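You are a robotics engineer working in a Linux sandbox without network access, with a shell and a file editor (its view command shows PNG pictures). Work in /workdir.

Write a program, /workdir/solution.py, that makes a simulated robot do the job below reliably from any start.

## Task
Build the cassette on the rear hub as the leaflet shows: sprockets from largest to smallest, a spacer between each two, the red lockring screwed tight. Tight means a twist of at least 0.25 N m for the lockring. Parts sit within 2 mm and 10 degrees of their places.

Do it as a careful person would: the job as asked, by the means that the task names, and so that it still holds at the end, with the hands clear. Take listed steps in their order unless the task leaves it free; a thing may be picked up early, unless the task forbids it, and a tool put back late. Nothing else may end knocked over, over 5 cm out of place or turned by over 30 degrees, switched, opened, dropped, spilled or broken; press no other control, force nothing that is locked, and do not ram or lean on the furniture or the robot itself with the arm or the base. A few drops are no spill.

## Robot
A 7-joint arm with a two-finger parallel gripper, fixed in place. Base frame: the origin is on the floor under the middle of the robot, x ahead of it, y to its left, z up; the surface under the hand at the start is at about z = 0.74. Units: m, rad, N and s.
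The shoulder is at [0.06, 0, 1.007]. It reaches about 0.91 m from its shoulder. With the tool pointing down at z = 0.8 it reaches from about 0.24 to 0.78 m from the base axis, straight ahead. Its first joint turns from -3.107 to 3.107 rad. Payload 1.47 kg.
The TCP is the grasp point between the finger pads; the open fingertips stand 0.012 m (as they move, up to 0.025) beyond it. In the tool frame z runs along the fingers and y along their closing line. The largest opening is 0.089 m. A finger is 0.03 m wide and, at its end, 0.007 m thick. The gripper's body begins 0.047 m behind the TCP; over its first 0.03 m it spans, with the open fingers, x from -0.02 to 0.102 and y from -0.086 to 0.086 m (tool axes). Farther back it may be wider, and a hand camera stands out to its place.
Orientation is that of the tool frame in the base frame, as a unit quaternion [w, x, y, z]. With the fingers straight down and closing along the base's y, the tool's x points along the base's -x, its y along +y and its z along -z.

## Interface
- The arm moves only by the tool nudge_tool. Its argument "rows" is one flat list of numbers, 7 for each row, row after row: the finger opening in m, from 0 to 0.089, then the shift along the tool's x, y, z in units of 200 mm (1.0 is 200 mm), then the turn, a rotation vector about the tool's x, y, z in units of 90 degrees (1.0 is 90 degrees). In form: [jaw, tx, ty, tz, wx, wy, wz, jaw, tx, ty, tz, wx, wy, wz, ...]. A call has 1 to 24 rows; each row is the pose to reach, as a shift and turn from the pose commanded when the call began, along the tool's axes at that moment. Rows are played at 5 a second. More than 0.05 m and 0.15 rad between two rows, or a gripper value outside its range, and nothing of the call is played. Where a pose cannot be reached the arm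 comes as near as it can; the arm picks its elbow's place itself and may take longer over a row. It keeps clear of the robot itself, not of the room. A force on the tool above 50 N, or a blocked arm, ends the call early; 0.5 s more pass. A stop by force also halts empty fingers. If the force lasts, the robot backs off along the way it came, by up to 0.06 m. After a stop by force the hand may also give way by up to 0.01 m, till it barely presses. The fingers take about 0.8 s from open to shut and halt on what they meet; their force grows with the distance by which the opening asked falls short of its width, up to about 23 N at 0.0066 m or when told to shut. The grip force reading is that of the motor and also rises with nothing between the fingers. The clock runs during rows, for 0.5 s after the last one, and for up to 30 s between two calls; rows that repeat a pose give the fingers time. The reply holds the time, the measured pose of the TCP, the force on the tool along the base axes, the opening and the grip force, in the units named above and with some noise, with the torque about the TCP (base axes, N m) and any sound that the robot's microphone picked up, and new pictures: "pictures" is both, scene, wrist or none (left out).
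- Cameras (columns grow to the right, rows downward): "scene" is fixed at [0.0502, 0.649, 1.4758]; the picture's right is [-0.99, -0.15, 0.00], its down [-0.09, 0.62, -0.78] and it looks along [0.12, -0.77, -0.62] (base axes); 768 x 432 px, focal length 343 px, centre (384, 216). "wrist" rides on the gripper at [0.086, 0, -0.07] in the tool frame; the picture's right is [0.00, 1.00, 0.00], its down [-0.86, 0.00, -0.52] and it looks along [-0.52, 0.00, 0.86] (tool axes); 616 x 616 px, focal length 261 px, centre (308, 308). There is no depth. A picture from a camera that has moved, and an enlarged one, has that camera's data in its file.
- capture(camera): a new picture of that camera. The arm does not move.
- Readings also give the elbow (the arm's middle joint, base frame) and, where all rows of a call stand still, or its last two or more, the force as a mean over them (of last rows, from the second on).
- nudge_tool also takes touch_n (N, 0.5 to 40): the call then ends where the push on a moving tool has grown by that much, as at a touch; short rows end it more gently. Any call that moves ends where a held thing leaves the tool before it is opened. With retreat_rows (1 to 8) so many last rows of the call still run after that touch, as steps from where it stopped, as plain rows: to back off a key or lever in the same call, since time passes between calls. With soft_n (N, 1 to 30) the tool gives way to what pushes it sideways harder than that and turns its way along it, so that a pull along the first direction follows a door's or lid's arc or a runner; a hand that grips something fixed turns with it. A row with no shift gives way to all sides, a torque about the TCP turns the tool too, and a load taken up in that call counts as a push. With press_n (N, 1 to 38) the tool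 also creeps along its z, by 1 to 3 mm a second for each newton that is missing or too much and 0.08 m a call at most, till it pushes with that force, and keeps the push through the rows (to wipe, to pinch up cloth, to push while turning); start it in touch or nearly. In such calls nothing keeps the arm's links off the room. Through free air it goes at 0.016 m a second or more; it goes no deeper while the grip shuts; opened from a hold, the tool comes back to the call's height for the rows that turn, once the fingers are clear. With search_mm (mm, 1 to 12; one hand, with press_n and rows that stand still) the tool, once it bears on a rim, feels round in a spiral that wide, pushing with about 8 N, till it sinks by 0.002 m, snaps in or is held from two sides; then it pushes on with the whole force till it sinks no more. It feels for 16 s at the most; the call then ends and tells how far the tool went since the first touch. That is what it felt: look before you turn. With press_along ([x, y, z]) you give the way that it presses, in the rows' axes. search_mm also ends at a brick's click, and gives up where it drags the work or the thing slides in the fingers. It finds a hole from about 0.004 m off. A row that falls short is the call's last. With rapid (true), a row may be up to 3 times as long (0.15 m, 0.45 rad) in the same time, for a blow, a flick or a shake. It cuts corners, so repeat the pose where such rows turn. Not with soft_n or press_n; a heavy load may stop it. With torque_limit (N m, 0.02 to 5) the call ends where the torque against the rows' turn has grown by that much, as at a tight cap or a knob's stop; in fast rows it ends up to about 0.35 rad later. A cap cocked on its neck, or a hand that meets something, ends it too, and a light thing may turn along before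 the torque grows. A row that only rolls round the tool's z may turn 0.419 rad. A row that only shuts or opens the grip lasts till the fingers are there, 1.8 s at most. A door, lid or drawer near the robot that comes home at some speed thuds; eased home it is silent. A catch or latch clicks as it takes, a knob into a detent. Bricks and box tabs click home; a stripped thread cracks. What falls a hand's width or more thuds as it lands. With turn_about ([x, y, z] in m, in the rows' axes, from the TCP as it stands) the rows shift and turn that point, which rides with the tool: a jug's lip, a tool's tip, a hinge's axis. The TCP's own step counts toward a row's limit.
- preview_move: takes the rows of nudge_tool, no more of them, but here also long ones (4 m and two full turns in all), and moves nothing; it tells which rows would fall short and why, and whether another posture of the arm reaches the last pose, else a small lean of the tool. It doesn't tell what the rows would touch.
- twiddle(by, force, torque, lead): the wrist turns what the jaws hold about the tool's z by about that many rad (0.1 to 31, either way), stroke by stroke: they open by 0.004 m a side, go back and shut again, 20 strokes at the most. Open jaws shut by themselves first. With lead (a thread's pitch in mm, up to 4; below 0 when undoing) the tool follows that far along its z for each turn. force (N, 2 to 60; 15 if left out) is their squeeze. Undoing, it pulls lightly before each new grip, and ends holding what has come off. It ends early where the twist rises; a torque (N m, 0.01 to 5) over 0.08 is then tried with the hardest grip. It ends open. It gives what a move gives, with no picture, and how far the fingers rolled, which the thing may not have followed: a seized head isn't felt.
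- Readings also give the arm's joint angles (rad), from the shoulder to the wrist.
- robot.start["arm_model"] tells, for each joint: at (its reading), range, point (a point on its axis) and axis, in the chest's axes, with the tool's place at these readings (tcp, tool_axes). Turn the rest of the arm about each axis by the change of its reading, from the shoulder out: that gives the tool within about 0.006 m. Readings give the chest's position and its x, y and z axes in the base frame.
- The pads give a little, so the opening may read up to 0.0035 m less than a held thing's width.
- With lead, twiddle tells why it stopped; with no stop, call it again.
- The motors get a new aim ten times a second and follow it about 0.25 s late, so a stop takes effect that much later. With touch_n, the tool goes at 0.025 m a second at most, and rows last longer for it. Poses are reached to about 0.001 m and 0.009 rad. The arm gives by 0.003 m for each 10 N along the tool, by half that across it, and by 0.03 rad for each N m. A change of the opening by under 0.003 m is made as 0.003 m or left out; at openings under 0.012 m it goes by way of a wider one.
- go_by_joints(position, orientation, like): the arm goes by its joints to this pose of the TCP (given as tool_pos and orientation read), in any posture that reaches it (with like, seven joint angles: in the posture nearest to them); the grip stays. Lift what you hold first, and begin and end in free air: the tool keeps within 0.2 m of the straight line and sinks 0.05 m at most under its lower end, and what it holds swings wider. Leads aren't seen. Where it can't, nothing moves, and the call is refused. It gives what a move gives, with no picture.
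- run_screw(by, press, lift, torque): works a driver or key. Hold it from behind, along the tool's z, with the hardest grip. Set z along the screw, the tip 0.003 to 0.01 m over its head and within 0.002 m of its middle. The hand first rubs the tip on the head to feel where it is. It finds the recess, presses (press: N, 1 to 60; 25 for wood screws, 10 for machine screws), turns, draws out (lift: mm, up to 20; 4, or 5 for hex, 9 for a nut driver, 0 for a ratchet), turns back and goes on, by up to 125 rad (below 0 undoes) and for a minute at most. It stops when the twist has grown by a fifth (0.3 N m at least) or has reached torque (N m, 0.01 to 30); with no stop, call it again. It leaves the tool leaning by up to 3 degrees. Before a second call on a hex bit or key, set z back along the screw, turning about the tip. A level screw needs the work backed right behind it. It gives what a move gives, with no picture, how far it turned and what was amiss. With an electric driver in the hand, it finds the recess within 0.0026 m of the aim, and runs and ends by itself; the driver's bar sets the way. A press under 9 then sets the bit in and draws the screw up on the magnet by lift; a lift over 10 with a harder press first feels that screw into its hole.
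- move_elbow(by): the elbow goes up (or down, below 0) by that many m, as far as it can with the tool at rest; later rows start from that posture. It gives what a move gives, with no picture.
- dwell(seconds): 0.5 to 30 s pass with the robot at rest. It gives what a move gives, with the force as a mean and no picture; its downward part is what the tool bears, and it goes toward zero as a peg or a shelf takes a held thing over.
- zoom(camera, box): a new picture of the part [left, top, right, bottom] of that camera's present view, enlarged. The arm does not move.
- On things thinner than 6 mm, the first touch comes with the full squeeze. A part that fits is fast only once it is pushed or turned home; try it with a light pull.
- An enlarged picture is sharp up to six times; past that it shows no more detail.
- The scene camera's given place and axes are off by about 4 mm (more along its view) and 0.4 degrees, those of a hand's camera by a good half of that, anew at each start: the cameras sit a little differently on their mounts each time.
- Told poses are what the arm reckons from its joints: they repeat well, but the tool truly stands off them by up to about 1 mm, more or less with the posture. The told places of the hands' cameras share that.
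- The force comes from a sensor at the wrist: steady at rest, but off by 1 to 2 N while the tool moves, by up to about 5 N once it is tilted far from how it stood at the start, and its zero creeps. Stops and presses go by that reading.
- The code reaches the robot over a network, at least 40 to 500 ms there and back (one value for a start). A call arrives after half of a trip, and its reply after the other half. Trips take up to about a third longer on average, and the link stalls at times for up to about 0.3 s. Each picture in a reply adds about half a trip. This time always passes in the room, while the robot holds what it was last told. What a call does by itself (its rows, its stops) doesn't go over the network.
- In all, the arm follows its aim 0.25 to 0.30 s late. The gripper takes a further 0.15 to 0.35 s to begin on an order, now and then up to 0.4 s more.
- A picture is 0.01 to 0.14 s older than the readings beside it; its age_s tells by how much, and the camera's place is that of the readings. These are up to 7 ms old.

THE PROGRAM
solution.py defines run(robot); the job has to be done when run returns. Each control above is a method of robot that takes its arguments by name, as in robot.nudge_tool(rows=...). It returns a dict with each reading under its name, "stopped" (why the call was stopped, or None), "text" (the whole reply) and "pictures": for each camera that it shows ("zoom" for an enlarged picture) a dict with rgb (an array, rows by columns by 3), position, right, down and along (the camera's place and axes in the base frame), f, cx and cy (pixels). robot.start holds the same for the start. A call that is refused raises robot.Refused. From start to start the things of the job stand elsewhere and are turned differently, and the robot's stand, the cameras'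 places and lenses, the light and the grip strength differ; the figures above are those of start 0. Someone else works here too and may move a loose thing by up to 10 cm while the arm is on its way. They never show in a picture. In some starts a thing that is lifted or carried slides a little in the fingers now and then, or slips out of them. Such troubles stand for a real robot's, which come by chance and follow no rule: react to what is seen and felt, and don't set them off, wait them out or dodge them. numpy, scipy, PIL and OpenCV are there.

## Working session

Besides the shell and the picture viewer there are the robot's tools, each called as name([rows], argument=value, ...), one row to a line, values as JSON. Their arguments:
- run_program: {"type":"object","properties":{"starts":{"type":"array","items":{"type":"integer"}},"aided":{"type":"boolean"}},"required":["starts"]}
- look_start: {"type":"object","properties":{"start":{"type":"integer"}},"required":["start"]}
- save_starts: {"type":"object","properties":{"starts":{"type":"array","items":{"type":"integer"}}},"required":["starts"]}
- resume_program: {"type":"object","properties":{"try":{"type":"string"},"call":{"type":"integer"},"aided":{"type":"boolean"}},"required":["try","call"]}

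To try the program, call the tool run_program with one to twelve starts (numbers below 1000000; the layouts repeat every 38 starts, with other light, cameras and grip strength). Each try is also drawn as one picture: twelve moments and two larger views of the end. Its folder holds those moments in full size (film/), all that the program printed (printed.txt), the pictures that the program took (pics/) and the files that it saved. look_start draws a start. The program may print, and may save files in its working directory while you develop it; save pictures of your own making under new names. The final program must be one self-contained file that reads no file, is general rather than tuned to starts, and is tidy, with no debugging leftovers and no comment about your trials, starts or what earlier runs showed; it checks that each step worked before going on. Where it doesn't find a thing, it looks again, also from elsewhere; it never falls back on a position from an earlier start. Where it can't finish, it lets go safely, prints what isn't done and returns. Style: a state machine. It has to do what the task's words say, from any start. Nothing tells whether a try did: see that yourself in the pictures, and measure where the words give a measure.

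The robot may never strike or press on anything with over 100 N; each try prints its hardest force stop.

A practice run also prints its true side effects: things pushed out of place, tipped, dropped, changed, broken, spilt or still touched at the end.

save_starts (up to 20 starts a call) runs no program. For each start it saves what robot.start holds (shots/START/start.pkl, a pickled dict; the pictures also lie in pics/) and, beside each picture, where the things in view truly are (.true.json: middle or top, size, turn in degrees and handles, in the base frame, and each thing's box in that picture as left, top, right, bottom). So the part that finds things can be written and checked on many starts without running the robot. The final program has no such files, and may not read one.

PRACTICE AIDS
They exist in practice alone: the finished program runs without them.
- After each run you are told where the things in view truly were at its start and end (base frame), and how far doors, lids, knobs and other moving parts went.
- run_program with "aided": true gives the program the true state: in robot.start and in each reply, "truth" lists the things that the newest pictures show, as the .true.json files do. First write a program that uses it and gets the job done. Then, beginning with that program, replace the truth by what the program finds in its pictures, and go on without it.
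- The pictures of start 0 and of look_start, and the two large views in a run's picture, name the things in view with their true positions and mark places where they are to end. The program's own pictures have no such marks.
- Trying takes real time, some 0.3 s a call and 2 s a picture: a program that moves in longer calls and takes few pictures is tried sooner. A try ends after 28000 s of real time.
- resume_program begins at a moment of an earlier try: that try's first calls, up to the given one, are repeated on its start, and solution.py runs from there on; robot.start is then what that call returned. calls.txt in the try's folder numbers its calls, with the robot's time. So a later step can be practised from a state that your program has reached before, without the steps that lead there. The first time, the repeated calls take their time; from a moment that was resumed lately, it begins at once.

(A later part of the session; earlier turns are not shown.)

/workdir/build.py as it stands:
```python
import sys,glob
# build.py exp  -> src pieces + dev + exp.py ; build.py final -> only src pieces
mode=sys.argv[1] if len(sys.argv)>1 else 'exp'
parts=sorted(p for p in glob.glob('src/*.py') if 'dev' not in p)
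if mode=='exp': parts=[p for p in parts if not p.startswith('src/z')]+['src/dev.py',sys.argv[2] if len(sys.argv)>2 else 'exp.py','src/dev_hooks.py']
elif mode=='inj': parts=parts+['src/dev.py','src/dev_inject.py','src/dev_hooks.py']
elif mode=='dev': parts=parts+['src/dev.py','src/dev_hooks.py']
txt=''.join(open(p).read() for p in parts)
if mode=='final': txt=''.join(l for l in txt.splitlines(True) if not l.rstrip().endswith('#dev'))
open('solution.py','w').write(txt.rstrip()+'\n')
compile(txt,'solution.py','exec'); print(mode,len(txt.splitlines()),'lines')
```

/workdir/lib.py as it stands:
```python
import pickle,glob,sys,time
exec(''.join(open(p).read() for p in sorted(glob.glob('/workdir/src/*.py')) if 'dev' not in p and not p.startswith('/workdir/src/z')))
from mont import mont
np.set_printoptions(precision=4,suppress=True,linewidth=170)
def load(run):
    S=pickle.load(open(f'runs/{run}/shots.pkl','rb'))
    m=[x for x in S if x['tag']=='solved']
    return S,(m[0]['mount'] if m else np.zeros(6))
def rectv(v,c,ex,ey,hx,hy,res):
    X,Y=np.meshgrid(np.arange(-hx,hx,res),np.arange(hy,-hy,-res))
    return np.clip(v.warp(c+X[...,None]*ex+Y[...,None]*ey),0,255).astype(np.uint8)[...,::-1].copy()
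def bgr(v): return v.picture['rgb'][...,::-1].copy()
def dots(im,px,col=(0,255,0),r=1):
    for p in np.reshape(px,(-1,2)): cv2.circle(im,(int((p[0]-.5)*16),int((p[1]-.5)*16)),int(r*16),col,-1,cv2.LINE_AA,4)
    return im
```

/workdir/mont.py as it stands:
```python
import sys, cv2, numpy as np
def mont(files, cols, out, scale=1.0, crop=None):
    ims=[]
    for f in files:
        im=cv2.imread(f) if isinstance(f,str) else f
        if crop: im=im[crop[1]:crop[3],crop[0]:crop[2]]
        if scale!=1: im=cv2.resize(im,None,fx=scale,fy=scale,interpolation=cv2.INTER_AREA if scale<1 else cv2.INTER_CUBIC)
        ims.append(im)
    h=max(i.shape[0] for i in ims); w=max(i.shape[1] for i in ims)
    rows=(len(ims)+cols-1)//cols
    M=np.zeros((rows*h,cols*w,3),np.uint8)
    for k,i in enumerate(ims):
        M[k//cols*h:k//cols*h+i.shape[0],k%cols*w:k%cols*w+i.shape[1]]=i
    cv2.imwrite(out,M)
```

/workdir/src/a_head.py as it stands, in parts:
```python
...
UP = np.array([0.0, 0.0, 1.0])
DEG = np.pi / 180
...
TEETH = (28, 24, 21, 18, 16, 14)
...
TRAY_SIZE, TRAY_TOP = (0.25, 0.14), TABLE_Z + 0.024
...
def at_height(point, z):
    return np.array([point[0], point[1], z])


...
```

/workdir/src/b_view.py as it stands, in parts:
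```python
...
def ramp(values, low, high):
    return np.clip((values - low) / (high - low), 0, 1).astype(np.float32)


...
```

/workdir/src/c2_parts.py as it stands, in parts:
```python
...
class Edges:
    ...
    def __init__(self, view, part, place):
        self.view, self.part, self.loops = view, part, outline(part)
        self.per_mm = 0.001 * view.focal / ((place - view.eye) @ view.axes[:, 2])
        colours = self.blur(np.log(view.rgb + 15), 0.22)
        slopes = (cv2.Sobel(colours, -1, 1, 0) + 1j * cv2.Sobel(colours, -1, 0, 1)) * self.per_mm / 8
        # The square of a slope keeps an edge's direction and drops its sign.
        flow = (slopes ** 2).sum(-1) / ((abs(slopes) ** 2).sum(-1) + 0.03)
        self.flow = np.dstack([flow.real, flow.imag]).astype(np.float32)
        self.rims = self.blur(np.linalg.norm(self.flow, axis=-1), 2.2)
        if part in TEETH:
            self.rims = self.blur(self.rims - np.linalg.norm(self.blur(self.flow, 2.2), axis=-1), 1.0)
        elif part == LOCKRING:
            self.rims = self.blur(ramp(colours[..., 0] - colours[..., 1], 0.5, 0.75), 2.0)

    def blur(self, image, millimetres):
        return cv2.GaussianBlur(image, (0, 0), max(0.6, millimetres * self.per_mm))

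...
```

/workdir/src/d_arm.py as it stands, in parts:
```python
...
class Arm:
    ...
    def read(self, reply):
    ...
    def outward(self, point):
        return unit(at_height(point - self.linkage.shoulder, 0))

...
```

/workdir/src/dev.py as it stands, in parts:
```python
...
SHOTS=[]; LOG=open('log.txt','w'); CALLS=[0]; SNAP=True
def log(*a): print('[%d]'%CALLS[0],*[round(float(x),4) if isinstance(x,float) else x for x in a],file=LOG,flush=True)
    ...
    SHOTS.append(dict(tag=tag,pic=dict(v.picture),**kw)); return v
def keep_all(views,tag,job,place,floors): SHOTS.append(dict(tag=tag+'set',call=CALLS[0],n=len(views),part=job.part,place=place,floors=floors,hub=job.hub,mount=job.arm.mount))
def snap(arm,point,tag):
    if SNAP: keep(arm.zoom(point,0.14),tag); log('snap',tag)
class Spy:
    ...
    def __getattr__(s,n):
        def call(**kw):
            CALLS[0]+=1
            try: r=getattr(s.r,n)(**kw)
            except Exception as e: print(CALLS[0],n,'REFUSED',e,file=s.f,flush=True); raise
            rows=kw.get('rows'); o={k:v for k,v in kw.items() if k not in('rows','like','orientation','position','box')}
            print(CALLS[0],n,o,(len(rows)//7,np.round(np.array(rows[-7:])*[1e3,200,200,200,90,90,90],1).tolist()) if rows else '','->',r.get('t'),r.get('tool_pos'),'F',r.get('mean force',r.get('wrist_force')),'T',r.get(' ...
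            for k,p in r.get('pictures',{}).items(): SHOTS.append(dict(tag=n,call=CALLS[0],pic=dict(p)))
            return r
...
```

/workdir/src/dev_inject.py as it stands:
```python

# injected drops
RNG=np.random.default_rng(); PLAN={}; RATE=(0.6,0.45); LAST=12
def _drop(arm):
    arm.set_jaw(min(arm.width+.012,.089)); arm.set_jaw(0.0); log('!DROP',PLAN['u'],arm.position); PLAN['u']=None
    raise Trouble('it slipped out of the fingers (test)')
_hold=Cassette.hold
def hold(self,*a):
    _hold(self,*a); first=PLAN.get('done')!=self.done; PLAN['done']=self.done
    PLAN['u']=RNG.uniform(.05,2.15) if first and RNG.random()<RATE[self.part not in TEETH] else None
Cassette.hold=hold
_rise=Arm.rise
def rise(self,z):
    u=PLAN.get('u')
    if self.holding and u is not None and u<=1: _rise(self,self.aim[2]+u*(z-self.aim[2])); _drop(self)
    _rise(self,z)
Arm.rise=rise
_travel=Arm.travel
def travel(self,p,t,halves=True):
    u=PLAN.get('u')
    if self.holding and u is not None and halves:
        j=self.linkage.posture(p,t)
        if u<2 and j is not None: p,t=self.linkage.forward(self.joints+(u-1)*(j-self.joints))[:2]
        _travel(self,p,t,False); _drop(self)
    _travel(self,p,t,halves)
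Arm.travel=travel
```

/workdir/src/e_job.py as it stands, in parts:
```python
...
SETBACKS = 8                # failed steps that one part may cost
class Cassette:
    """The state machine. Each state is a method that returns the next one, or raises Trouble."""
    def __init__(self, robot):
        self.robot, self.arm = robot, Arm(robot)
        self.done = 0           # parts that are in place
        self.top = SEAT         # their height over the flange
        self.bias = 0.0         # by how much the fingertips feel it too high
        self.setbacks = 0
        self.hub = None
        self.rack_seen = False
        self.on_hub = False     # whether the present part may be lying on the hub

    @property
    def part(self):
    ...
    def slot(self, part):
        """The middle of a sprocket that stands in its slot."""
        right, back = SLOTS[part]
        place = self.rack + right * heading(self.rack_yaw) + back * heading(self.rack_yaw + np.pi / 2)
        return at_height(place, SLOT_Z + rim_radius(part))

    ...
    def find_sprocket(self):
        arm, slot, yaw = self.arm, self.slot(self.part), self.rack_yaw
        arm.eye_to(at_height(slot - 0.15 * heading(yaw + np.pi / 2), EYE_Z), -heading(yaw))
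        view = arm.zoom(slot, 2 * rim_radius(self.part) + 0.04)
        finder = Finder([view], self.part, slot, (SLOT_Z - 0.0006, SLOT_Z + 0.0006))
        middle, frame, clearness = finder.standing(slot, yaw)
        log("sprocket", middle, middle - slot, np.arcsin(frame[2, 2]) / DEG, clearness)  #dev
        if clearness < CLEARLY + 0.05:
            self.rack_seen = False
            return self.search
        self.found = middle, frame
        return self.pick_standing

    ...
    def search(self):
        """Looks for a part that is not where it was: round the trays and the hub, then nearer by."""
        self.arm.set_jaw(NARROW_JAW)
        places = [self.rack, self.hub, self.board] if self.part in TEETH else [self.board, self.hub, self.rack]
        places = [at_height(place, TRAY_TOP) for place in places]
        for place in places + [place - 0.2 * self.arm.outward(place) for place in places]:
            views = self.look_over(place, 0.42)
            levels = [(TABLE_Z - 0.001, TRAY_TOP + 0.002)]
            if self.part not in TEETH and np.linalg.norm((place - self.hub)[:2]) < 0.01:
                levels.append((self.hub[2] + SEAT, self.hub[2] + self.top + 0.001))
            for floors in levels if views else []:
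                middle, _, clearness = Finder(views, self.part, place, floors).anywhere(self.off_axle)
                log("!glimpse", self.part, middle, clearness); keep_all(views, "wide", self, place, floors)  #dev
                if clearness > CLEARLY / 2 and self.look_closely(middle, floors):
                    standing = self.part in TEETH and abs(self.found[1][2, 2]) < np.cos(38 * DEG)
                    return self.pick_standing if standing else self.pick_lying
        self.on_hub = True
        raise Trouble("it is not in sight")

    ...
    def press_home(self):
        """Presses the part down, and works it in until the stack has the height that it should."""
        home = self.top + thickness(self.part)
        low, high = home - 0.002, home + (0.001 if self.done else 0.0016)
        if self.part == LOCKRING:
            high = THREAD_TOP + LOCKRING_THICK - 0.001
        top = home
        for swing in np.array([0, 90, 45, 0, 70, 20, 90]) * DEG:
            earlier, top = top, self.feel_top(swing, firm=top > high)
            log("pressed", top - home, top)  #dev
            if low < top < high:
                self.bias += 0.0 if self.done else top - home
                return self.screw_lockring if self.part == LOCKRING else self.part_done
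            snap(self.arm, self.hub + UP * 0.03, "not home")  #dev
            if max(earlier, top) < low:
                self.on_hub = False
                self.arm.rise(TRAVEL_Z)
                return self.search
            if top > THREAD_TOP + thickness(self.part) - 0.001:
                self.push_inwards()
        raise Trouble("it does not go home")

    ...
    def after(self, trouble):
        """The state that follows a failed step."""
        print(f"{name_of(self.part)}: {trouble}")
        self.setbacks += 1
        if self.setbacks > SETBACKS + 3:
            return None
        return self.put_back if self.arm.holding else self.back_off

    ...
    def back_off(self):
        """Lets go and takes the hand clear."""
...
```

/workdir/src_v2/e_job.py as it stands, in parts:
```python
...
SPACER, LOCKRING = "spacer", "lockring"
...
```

```bash
cd /workdir && grep -n "def pick_ring" -A42 src_v2/e_job.py | head -120; grep -n "def ring_grip\|def room\|def clear" -A22 src_v2/*.py | head -80; python3 rep.py 030 60 | cut -c1-600
```

```text
186:    def pick_ring(self):
187-        arm, ring = self.arm, self.found
188-        for pinch, tool in self.ring_grips(ring):
189-            if (hand_clearance(pinch, tool, RING_JAW, self.hub) > STACK_RADIUS + 0.004
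190-                    and arm.reaches(pinch, tool) and arm.reaches(pinch + UP * 0.025, tool)):
191-                break
192-        else:
193-            raise Trouble("a ring is out of reach")
194-        log("ring grip", pinch - ring, tool[:, 2], wrap(bearing(tool[:, 0]) - self.board[1]) / DEG, hand_clearance(pinch, tool, RING_JAW, self.hub))  #dev
195-        arm.jaw = RING_JAW
196-        arm.hover(pinch, tool)
197-        ready = pinch + UP * 0.025
198-        near = at_height(pinch, CLEAR_Z)
199-        arm.go(near, arm.leaned(near, tool))
200-        if not arm.move(ready, tool, 0.005, touch_n=3.0) or arm.feel(pinch, 3.0, 0.003):
201-            raise Trouble("the fingers met something")
202-        arm.grasp(2 * RING_OUTER)
203-        self.grip = tool.T @ (ring - pinch), tool.T @ axes(-UP, tool[:, 0])
204-        self.taken = pinch, tool
205-        arm.go(ready, step=0.005)
206-        arm.rise(TRAVEL_Z)
207-        return self.fit_ring
208-
209-    # ------------------------------------------------------------ at the hub
210-
211-    def over_hub(self, height):
212-        """The pose of the tool that holds the part on the hub's axis, this high over the flange."""
213-        tool = self.frame @ self.grip[1].T
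214-        return self.hub + UP * height - tool @ self.grip[0], tool
215-
216-    def held_point(self):
217-        return self.arm.position + self.arm.axes @ self.grip[0] - self.hub
218-
219-    def shift_grip(self, shift):
220-        """Notes that the held part lies off by this much from where it was thought to be."""
221-        self.grip = self.grip[0] + self.arm.aim_axes.T @ shift, self.grip[1]
222-
223-    def lower_to(self, height, push):
224-        """Lowers the held part along the hub. Tells the height of a touch, or None."""
225-        return self.held_point()[2] if self.arm.feel(self.over_hub(height)[0], push) else None
226-
227-    def centre_on_axle(self, level, bore, angles):
228-        """Touches the axle with the held part's bore in three directions and corrects the grip.
src_v2/e_job.py:170:    def ring_grips(self, ring):
src_v2/e_job.py-171-        """Poses for taking a ring by its rim, the deepest and most upright first. The fingertips
src_v2/e_job.py-172-        go below the ring where they stand beside the rails."""
src_v2/e_job.py-173-        rails = self.board[1]
src_v2/e_job.py-174-        grips = []
src_v2/e_job.py-175-        for swing in np.r_[0, 8, -8, np.arange(30, 345, 30)] * DEG:
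src_v2/e_job.py-176-            for lean in np.array([0, 6, -6, 12, -12, 18, -18, 24, -24]) * DEG:
src_v2/e_job.py-177-                flat = axes(-UP, heading(rails + swing))
src_v2/e_job.py-178-                depth = 0.004 if abs(np.sin(swing)) < 0.2 else -0.0005
src_v2/e_job.py-179-                depth = min(depth, 0.007 - thickness(self.part) + SPACER_THICK) - 0.015 * abs(np.sin(lean))
src_v2/e_job.py-180-                tool = flat @ turn([0, lean, 0])
src_v2/e_job.py-181-                position = ring - UP * depth - tool[:, 2] * fingertip(2 * RING_OUTER)
src_v2/e_job.py-182-                if depth + thickness(self.part) > 0.001:
src_v2/e_job.py-183-                    grips.append((abs(lean) * 0.02 + abs(wrap(swing)) * 0.0002 - depth, position, tool))
src_v2/e_job.py-184-        return [grip[1:] for grip in sorted(grips, key=lambda grip: grip[0])]
src_v2/e_job.py-185-
src_v2/e_job.py-186-    def pick_ring(self):
src_v2/e_job.py-187-        arm, ring = self.arm, self.found
src_v2/e_job.py-188-        for pinch, tool in self.ring_grips(ring):
src_v2/e_job.py-189-            if (hand_clearance(pinch, tool, RING_JAW, self.hub) > STACK_RADIUS + 0.004
src_v2/e_job.py-190-                    and arm.reaches(pinch, tool) and arm.reaches(pinch + UP * 0.025, tool)):
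src_v2/e_job.py-191-                break
src_v2/e_job.py-192-        else:
030_start3 |28 |s |24 low39.7 |s |21 |s |18 slid(2,-0,0) |s |16 gap0.9 |s gap-0.9 |14 |L twid( 18) tw0.05/28N [367]EXC [('prove_lockring', 922)] SystemError('not tight')
030_start4 |28 |s |24 |s |21 |s |18 |s |16 |s |14 |L twid( 18) tw0.05/28N [374]EXC [('prove_lockring', 922)] SystemError('not tight')
030_start8 |28 clr52 |s |24 slid(1,-0,3) |s |21 |s |18 |s [229]TROUBLE fit_ring the axle was not felt [ 0.5874 -0.1388 0.91 [229]EXC [('recover', 933)] SystemError('trouble with a part in h
030_start10 |28 |s |24 |s |21 [140]TROUBLE pick_sprocket the part slipped out of the fingers [0 |21 [143]TROUBLE find_sprocket the sprocket is not in its slot [0.528 |21 [148]TROUBLE find_sprocket the sprocket is not in its slot [0.529 |21 [153]TROUBLE find_sprocket the sprocket is not in its slot [0.529 |21 [158]TROUBLE find_sprocket the sprocket is not in its slot [0.529 |21 [163]TROUBLE find_sprocket the sprocket is not in its slot [0.529 |21 [168]TROUBLE find_sprocket the sprocket is not in its slot [0.529 [168]EXC [('find_sprocket', 695)] Trouble('the sprocket is not in
030_start13 |28 clr65 gap1.1 |s |24 |s low33.9 gap18.3 [128]EXC [('press_home', 891)] SystemError('not home')
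030_start22 |28 slid(-0,-0,8) |s |24 |s |21 |s |18 |s [239]TROUBLE fit_ring the axle was not felt [ 0.3538 -0.5479 0.91 [239]EXC [('recover', 933)] SystemError('trouble with a part in h
030_start24 |28 clr45 |s |24 |s |21 |s |18 |s |16 |s |14 gap8.1 [322]EXC [('press_home', 891)] SystemError('not home')
030_start30 |28 |s |24 |s |21 slid(2,-0,6) |s |18 |s |16 slid(2,-0,4) |s |14 |L twid( 18) tw0.05/28N [376]EXC [('prove_lockring', 922)] SystemError('not tight')
```

```bash
cd /workdir && ls runs/037_start42/pics | head -40; python3 - <<'E'
exec(open('lib.py').read())
S,_=load('037_start42')
ims=[s['pic']['rgb'][...,::-1].copy() for s in S if 'pic' in s and s.get('call') in (4,5,55,81,83,85)]
print([(s['tag'],s.get('call')) for s in S][:40])
mont(ims,3,'v/m1.png')
E
```

```text
000_scene.json
000_scene.png
000_wrist.json
000_wrist.png
004_wrist.json
004_wrist.png
005_zoom.json
005_zoom.png
006_zoom.json
006_zoom.png
008_zoom.json
008_zoom.png
011_zoom.json
011_zoom.png
013_zoom.json
013_zoom.png
015_zoom.json
015_zoom.png
018_zoom.json
018_zoom.png
020_zoom.json
020_zoom.png
023_wrist.json
023_wrist.png
025_zoom.json
025_zoom.png
071_zoom.json
071_zoom.png
094_zoom.json
094_zoom.png
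1009_zoom.json
1009_zoom.png
102_zoom.json
102_zoom.png
1037_zoom.json
1037_zoom.png
1064_zoom.json
1064_zoom.png
106_zoom.json
106_zoom.png
[('capture', 3), ('zoom', 4), ('zoom', 5), ('zoom', 7), ('zoom', 9), ('zoom', 11), ('zoom', 13), ('zoom', 15), ('zoom', 17), ('capture', 19), ('zoom', 21), ('zoom', 55), ('zoom', 73), ('not home', None), ('zoom', 79), ('not home', None), ('zoom', 83), ('zoom', 85), ('wideset', 85), ('zoom', 87), ('zoom', 89), ('zoom', 91), ('closeset', 91), ('zoom', 127), ('not home', None), ('zoom', 154), ('not home', None), ('zoom', 181), ('not home', None), ('zoom', 208), ('not home', None), ('zoom', 235), ('not home', None), ('zoom', 262), ('not home', None), ('zoom', 289), ('not home', None), ('zoom', 317), ('not home', None), ('zoom', 344)]
```

View /workdir/v/m1.png

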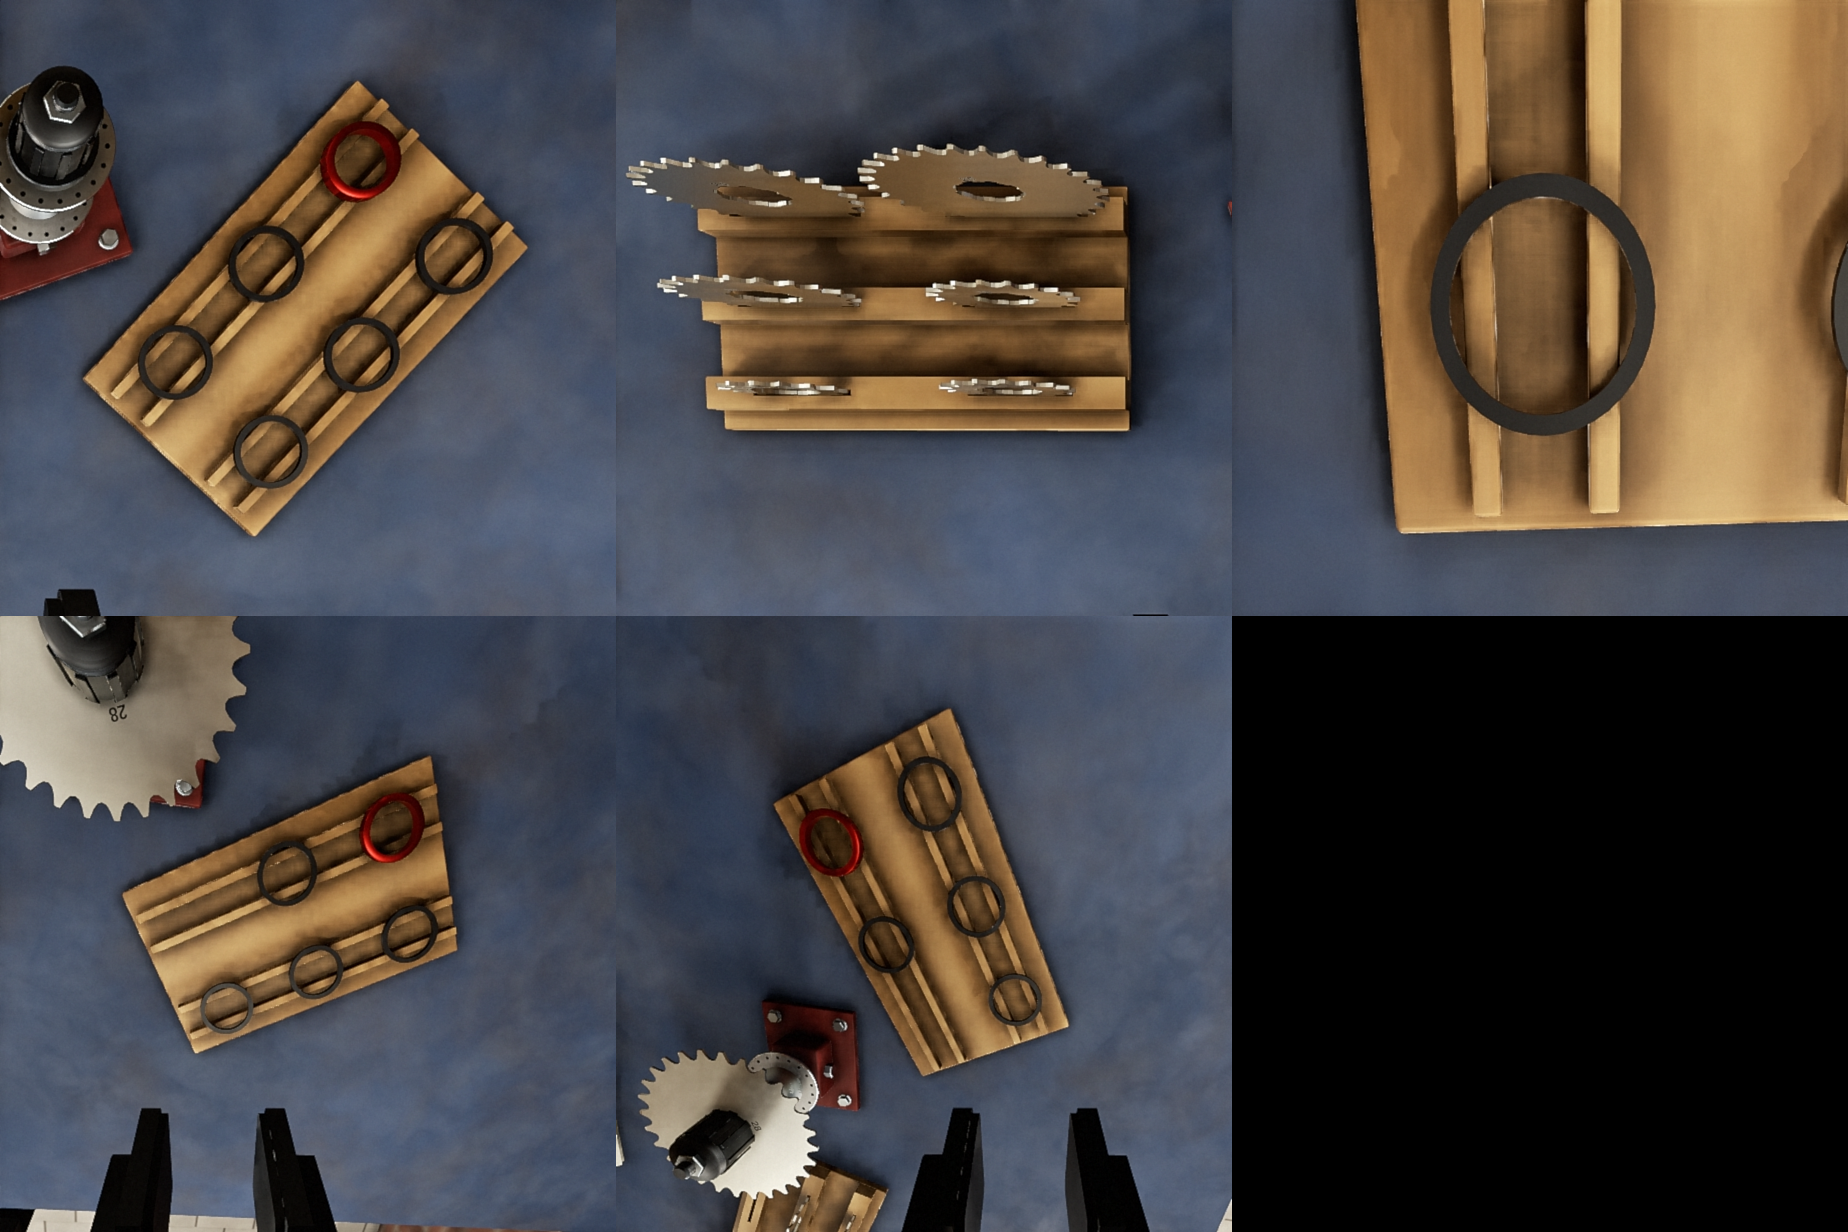

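```bash
cd /workdir
python3 - <<'E'
import re
p='src/c2_parts.py'; s=open(p).read()
s=s.replace('''        self.rims = self.blur(np.linalg.norm(self.flow, axis=-1), 2.2)
        if part in TEETH:
            self.rims = self.blur(self.rims - np.linalg.norm(self.blur(self.flow, 2.2), axis=-1), 1.0)
        elif part == LOCKRING:
            self.rims = self.blur(ramp(colours[..., 0] - colours[..., 1], 0.5, 0.75), 2.0)
''','''        self.rims = self.blur(np.linalg.norm(self.flow, axis=-1), 2.2)
        red = self.blur(ramp(colours[..., 0] - colours[..., 1], 0.5, 0.75), 2.0)
        if part in TEETH:
            self.rims = self.blur(self.rims - np.linalg.norm(self.blur(self.flow, 2.2), axis=-1), 1.0)
        else:
            self.rims = red if part == LOCKRING else self.rims * ramp(-red, -0.5, -0.2)
''')
open(p,'w').write(s)
p='src/e_job.py'; s=open(p).read()
s=s.replace('''        places = [self.rack, self.hub, self.board] if self.part in TEETH else [self.board, self.hub, self.rack]
        places = [at_height(place, TRAY_TOP) for place in places]
        for place in places + [place - 0.2 * self.arm.outward(place) for place in places]:
''','''        places = sorted((at_height(place, TRAY_TOP) for place in (self.rack, self.hub, self.board)),
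                        key=lambda place: np.linalg.norm(place - self.last_seen))
        truth_of(self)  #dev
        for place in places + [place - 0.2 * self.arm.outward(place) for place in places]:
''')
s=s.replace('''        self.on_hub = False     # whether the present part may be lying on the hub
''','''        self.on_hub = False     # whether the present part may be lying on the hub
        self.last_seen = self.arm.position
''')
s=s.replace('''        self.setbacks += 1
        if self.setbacks > SETBACKS + 3:''','''        self.setbacks, self.last_seen = self.setbacks + 1, self.arm.position
        if self.setbacks > SETBACKS + 3:''')
s=s.replace('''        arm, slot, yaw = self.arm, self.slot(self.part), self.rack_yaw
''','''        arm, slot, yaw = self.arm, self.slot(self.part), self.rack_yaw
''')
s=s.replace('''            if low < top < high:
                self.bias''','''            if low < top < high and (self.setbacks == 0 or swing and low < earlier < high):
                self.bias''')
s=s.replace("self.bias += 0.0 if self.done else top - home","self.bias += 0.0 if self.done else top - home")
s=s.replace('''            snap(self.arm, self.hub + UP * 0.03, "not home")  #dev
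            if max(earlier, top) < low:
''','''            snap(self.arm, self.hub + UP * 0.03, "not home")  #dev
            if top < low and swing:
''')
s=s.replace("for swing in np.array([0, 90, 45, 0, 70, 20, 90]) * DEG:","for swing in np.array([0, 90, 45, 5, 70, 20, 90]) * DEG:")
open(p,'w').write(s)
p='src/dev.py'; s=open(p).read()
s=s.replace("def keep_all(views,tag,job,place,floors): SHOTS.append(dict(tag=tag+'set',call=CALLS[0],n=len(views),part=job.part,place=place,floors=floors,hub=job.hub,mount=job.arm.mount))",
"""TRUE=[]; NAMES={28:'twenty-e',24:'twenty-f',21:'twenty-o',18:'eighteen',16:'sixteen',14:'fourteen',SPACER:'sprocket spacer',LOCKRING:'lockring'}
def truth_of(job):
    TRUE.clear()
    if 'truth' not in job.robot.start: return
    job.robot.capture(camera='scene')
    log('!true',loose(job))
def loose(job):
    T={tuple(np.round(t['centre'],3)):t for t in TRUE if t['name'].startswith(NAMES[job.part])}.values()
    return [(t['centre'],t['tilt']) for t in T if not any(np.linalg.norm(np.array(t['centre'])-r)<.006 for r in job.rings.get(job.part,[])) and not (job.part==SPACER and np.linalg.norm((np.array(t['centre'])-job.hub)[:2])<.003)]
def keep_all(views,tag,job,place,floors): SHOTS.append(dict(tag=tag+'set',call=CALLS[0],n=len(views),part=job.part,place=place,floors=floors,hub=job.hub,mount=job.arm.mount,true=loose(job),done=job.done,top=job.top,rings={k:list(v) for k,v in job.rings.items()},rack=(job.rack,job.rack_yaw),board=(job.board,job.rails)))""")
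s=s.replace("            rows=kw.get('rows');","            TRUE.extend(r.get('truth',[]) if r.get('pictures') else [])\n            rows=kw.get('rows');")
open(p,'w').write(s)
open('src/dev_inject.py','a').write('''_after=Cassette.after
def after(self,trouble):
    nxt=_after(self,trouble)
    if (self.setbacks>=5 or 'not in sight' in str(trouble)) and not self.arm.holding:
        truth_of(self); log('!SKIP',self.part); self.back_off(); self.done+=1; self.setbacks=0; self.on_hub=False
        return self.next_part if 'home' not in str(trouble) else None
    return nxt
Cassette.after=after
''')
E
python3 build.py inj
```

```text
inj 1400 lines
```

run_program(starts=[76,79], aided=true)

```text
start 76: the program ran to its end; ended at 2457 s after 955 calls; force stops 0; side effects: none; picture: runs/038_start76/film.png
truly, at the start (base frame, m): twenty-eight tooth sprocket middle [0.709, 0.019, 0.806], turned -72.0 degrees; sprocket spacer middle [0.586, -0.303, 0.759], turned -125.0 degrees; twenty-four tooth sprocket middle [0.67, 0.138, 0.798], turned -72.0 degrees; sprocket spacer middle [0.543, -0.365, 0.759], turned -125.0 degrees; twenty-one tooth sprocket middle [0.623, 0.122, 0.793], turned -72.0 degrees; sprocket spacer middle [0.499, -0.426, 0.759], turned -125.0 degrees; eighteen tooth sprocket middle [0.663, 0.003, 0.787], turned -72.0 degrees; sprocket spacer middle [0.648, -0.347, 0.759], turned -125.0 degrees; sixteen tooth sprocket middle [0.617, -0.012, 0.783], turned -71.0 degrees; sprocket spacer middle [0.605, -0.409, 0.759], turned -125.0 degrees; fourteen tooth sprocket middle [0.577, 0.107, 0.779], turned -71.0 degrees; lockring middle [0.561, -0.47, 0.761], turned -125.0 degrees
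truly, at the end (base frame, m): twenty-eight tooth sprocket middle [0.66, -0.2, 0.859], turned 149.0 degrees; twenty-four tooth sprocket middle [0.66, -0.2, 0.864], turned 147.0 degrees; twenty-one tooth sprocket middle [0.594, 0.112, 0.791], turned -79.0 degrees; eighteen tooth sprocket middle [0.66, -0.199, 0.873], turned 151.0 degrees; sixteen tooth sprocket middle [0.66, -0.199, 0.879], turned 150.0 degrees; fourteen tooth sprocket middle [0.575, 0.106, 0.779], turned -72.0 degrees; lockring middle [0.66, -0.2, 0.893], turned 118.0 degrees; leaflet middle [0.877, -0.244, 0.873], turned -93.0 degrees; spacer board middle [0.574, -0.387, 0.748], turned -125.0 degrees; sprocket rack middle [0.645, 0.061, 0.751], turned -71.0 degrees
spacer: it slipped out of the fingers (test)
24-tooth sprocket: it slipped out of the fingers (test)
spacer: it slipped out of the fingers (test)
21-tooth sprocket: it slipped out of the fingers (test)
21-tooth sprocket: the fingers did not close on it
21-tooth sprocket: the fingers did not close on it
21-tooth sprocket: the fingers did not close on it
21-tooth sprocket: the fingers did not close on it
spacer: it slipped out of the fingers
spacer: the hand met something
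spacer: the fingers did not close on it
spacer: the hand met something
spacer: the fingers did not close on it
14-tooth sprocket: it is not in sight
lockring: it went on askew
lockring: it went on askew
lockring: it went on askew
lockring: it went on askew
lockring: it went on askew
The cassette is built and its lockring is tight.

start 79: the program ran to its end; ended at 2745 s after 1040 calls; force stops 0; side effects: none; picture: runs/038_start79/film.png
truly, at the start (base frame, m): twenty-eight tooth sprocket middle [0.625, 0.113, 0.806], turned -84.0 degrees; sprocket spacer middle [0.557, -0.289, 0.759], turned -86.0 degrees; twenty-four tooth sprocket middle [0.611, 0.238, 0.798], turned -84.0 degrees; sprocket spacer middle [0.563, -0.364, 0.759], turned -86.0 degrees; twenty-one tooth sprocket middle [0.561, 0.232, 0.793], turned -84.0 degrees; sprocket spacer middle [0.569, -0.438, 0.759], turned -86.0 degrees; eighteen tooth sprocket middle [0.576, 0.108, 0.787], turned -84.0 degrees; sprocket spacer middle [0.633, -0.283, 0.759], turned -86.0 degrees; sixteen tooth sprocket middle [0.528, 0.102, 0.783], turned -83.0 degrees; sprocket spacer middle [0.639, -0.358, 0.759], turned -86.0 degrees; fourteen tooth sprocket middle [0.514, 0.226, 0.779], turned -83.0 degrees; lockring middle [0.645, -0.433, 0.761], turned -86.0 degrees; sprocket rack middle [0.571, 0.167, 0.751], turned -83.0 degrees
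truly, at the end (base frame, m): twenty-eight tooth sprocket middle [0.61, -0.1, 0.859], turned -12.0 degrees; twenty-four tooth sprocket middle [0.61, -0.1, 0.864], turned 150.0 degrees; twenty-one tooth sprocket middle [0.61, -0.1, 0.87], turned 150.0 degrees; eighteen tooth sprocket middle [0.759, 0.129, 0.741], turned -78.0 degrees; sixteen tooth sprocket middle [0.61, -0.1, 0.879], turned -169.0 degrees; fourteen tooth sprocket middle [0.61, -0.1, 0.884], turned 149.0 degrees; spacer board middle [0.602, -0.36, 0.748], turned -86.0 degrees; leaflet middle [0.861, -0.065, 0.873], turned -101.0 degrees; sprocket rack middle [0.56, 0.153, 0.751], turned -84.0 degrees
28-tooth sprocket: it slipped out of the fingers (test)
28-tooth sprocket: the fingers did not close on it
28-tooth sprocket: it does not go home
spacer: it slipped out of the fingers (test)
spacer: it slipped out of the fingers (test)
18-tooth sprocket: it slipped out of the fingers (test)
18-tooth sprocket: the fingers met something
18-tooth sprocket: the fingers did not close on it
18-tooth sprocket: the fingers did not close on it
18-tooth sprocket: the hand met something
16-tooth sprocket: it slipped out of the fingers (test)
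16-tooth sprocket: the fingers did not close on it
16-tooth sprocket: the fingers did not close on it
16-tooth sprocket: the fingers did not close on it
14-tooth sprocket: it slipped out of the fingers (test)
lockring: it slipped out of the fingers (test)
lockring: the hand cannot get at it
lockring: the hand cannot get at it
lockring: the hand cannot get at it
lockring: the hand cannot get at it
The cassette is built and its lockring is tight.
```

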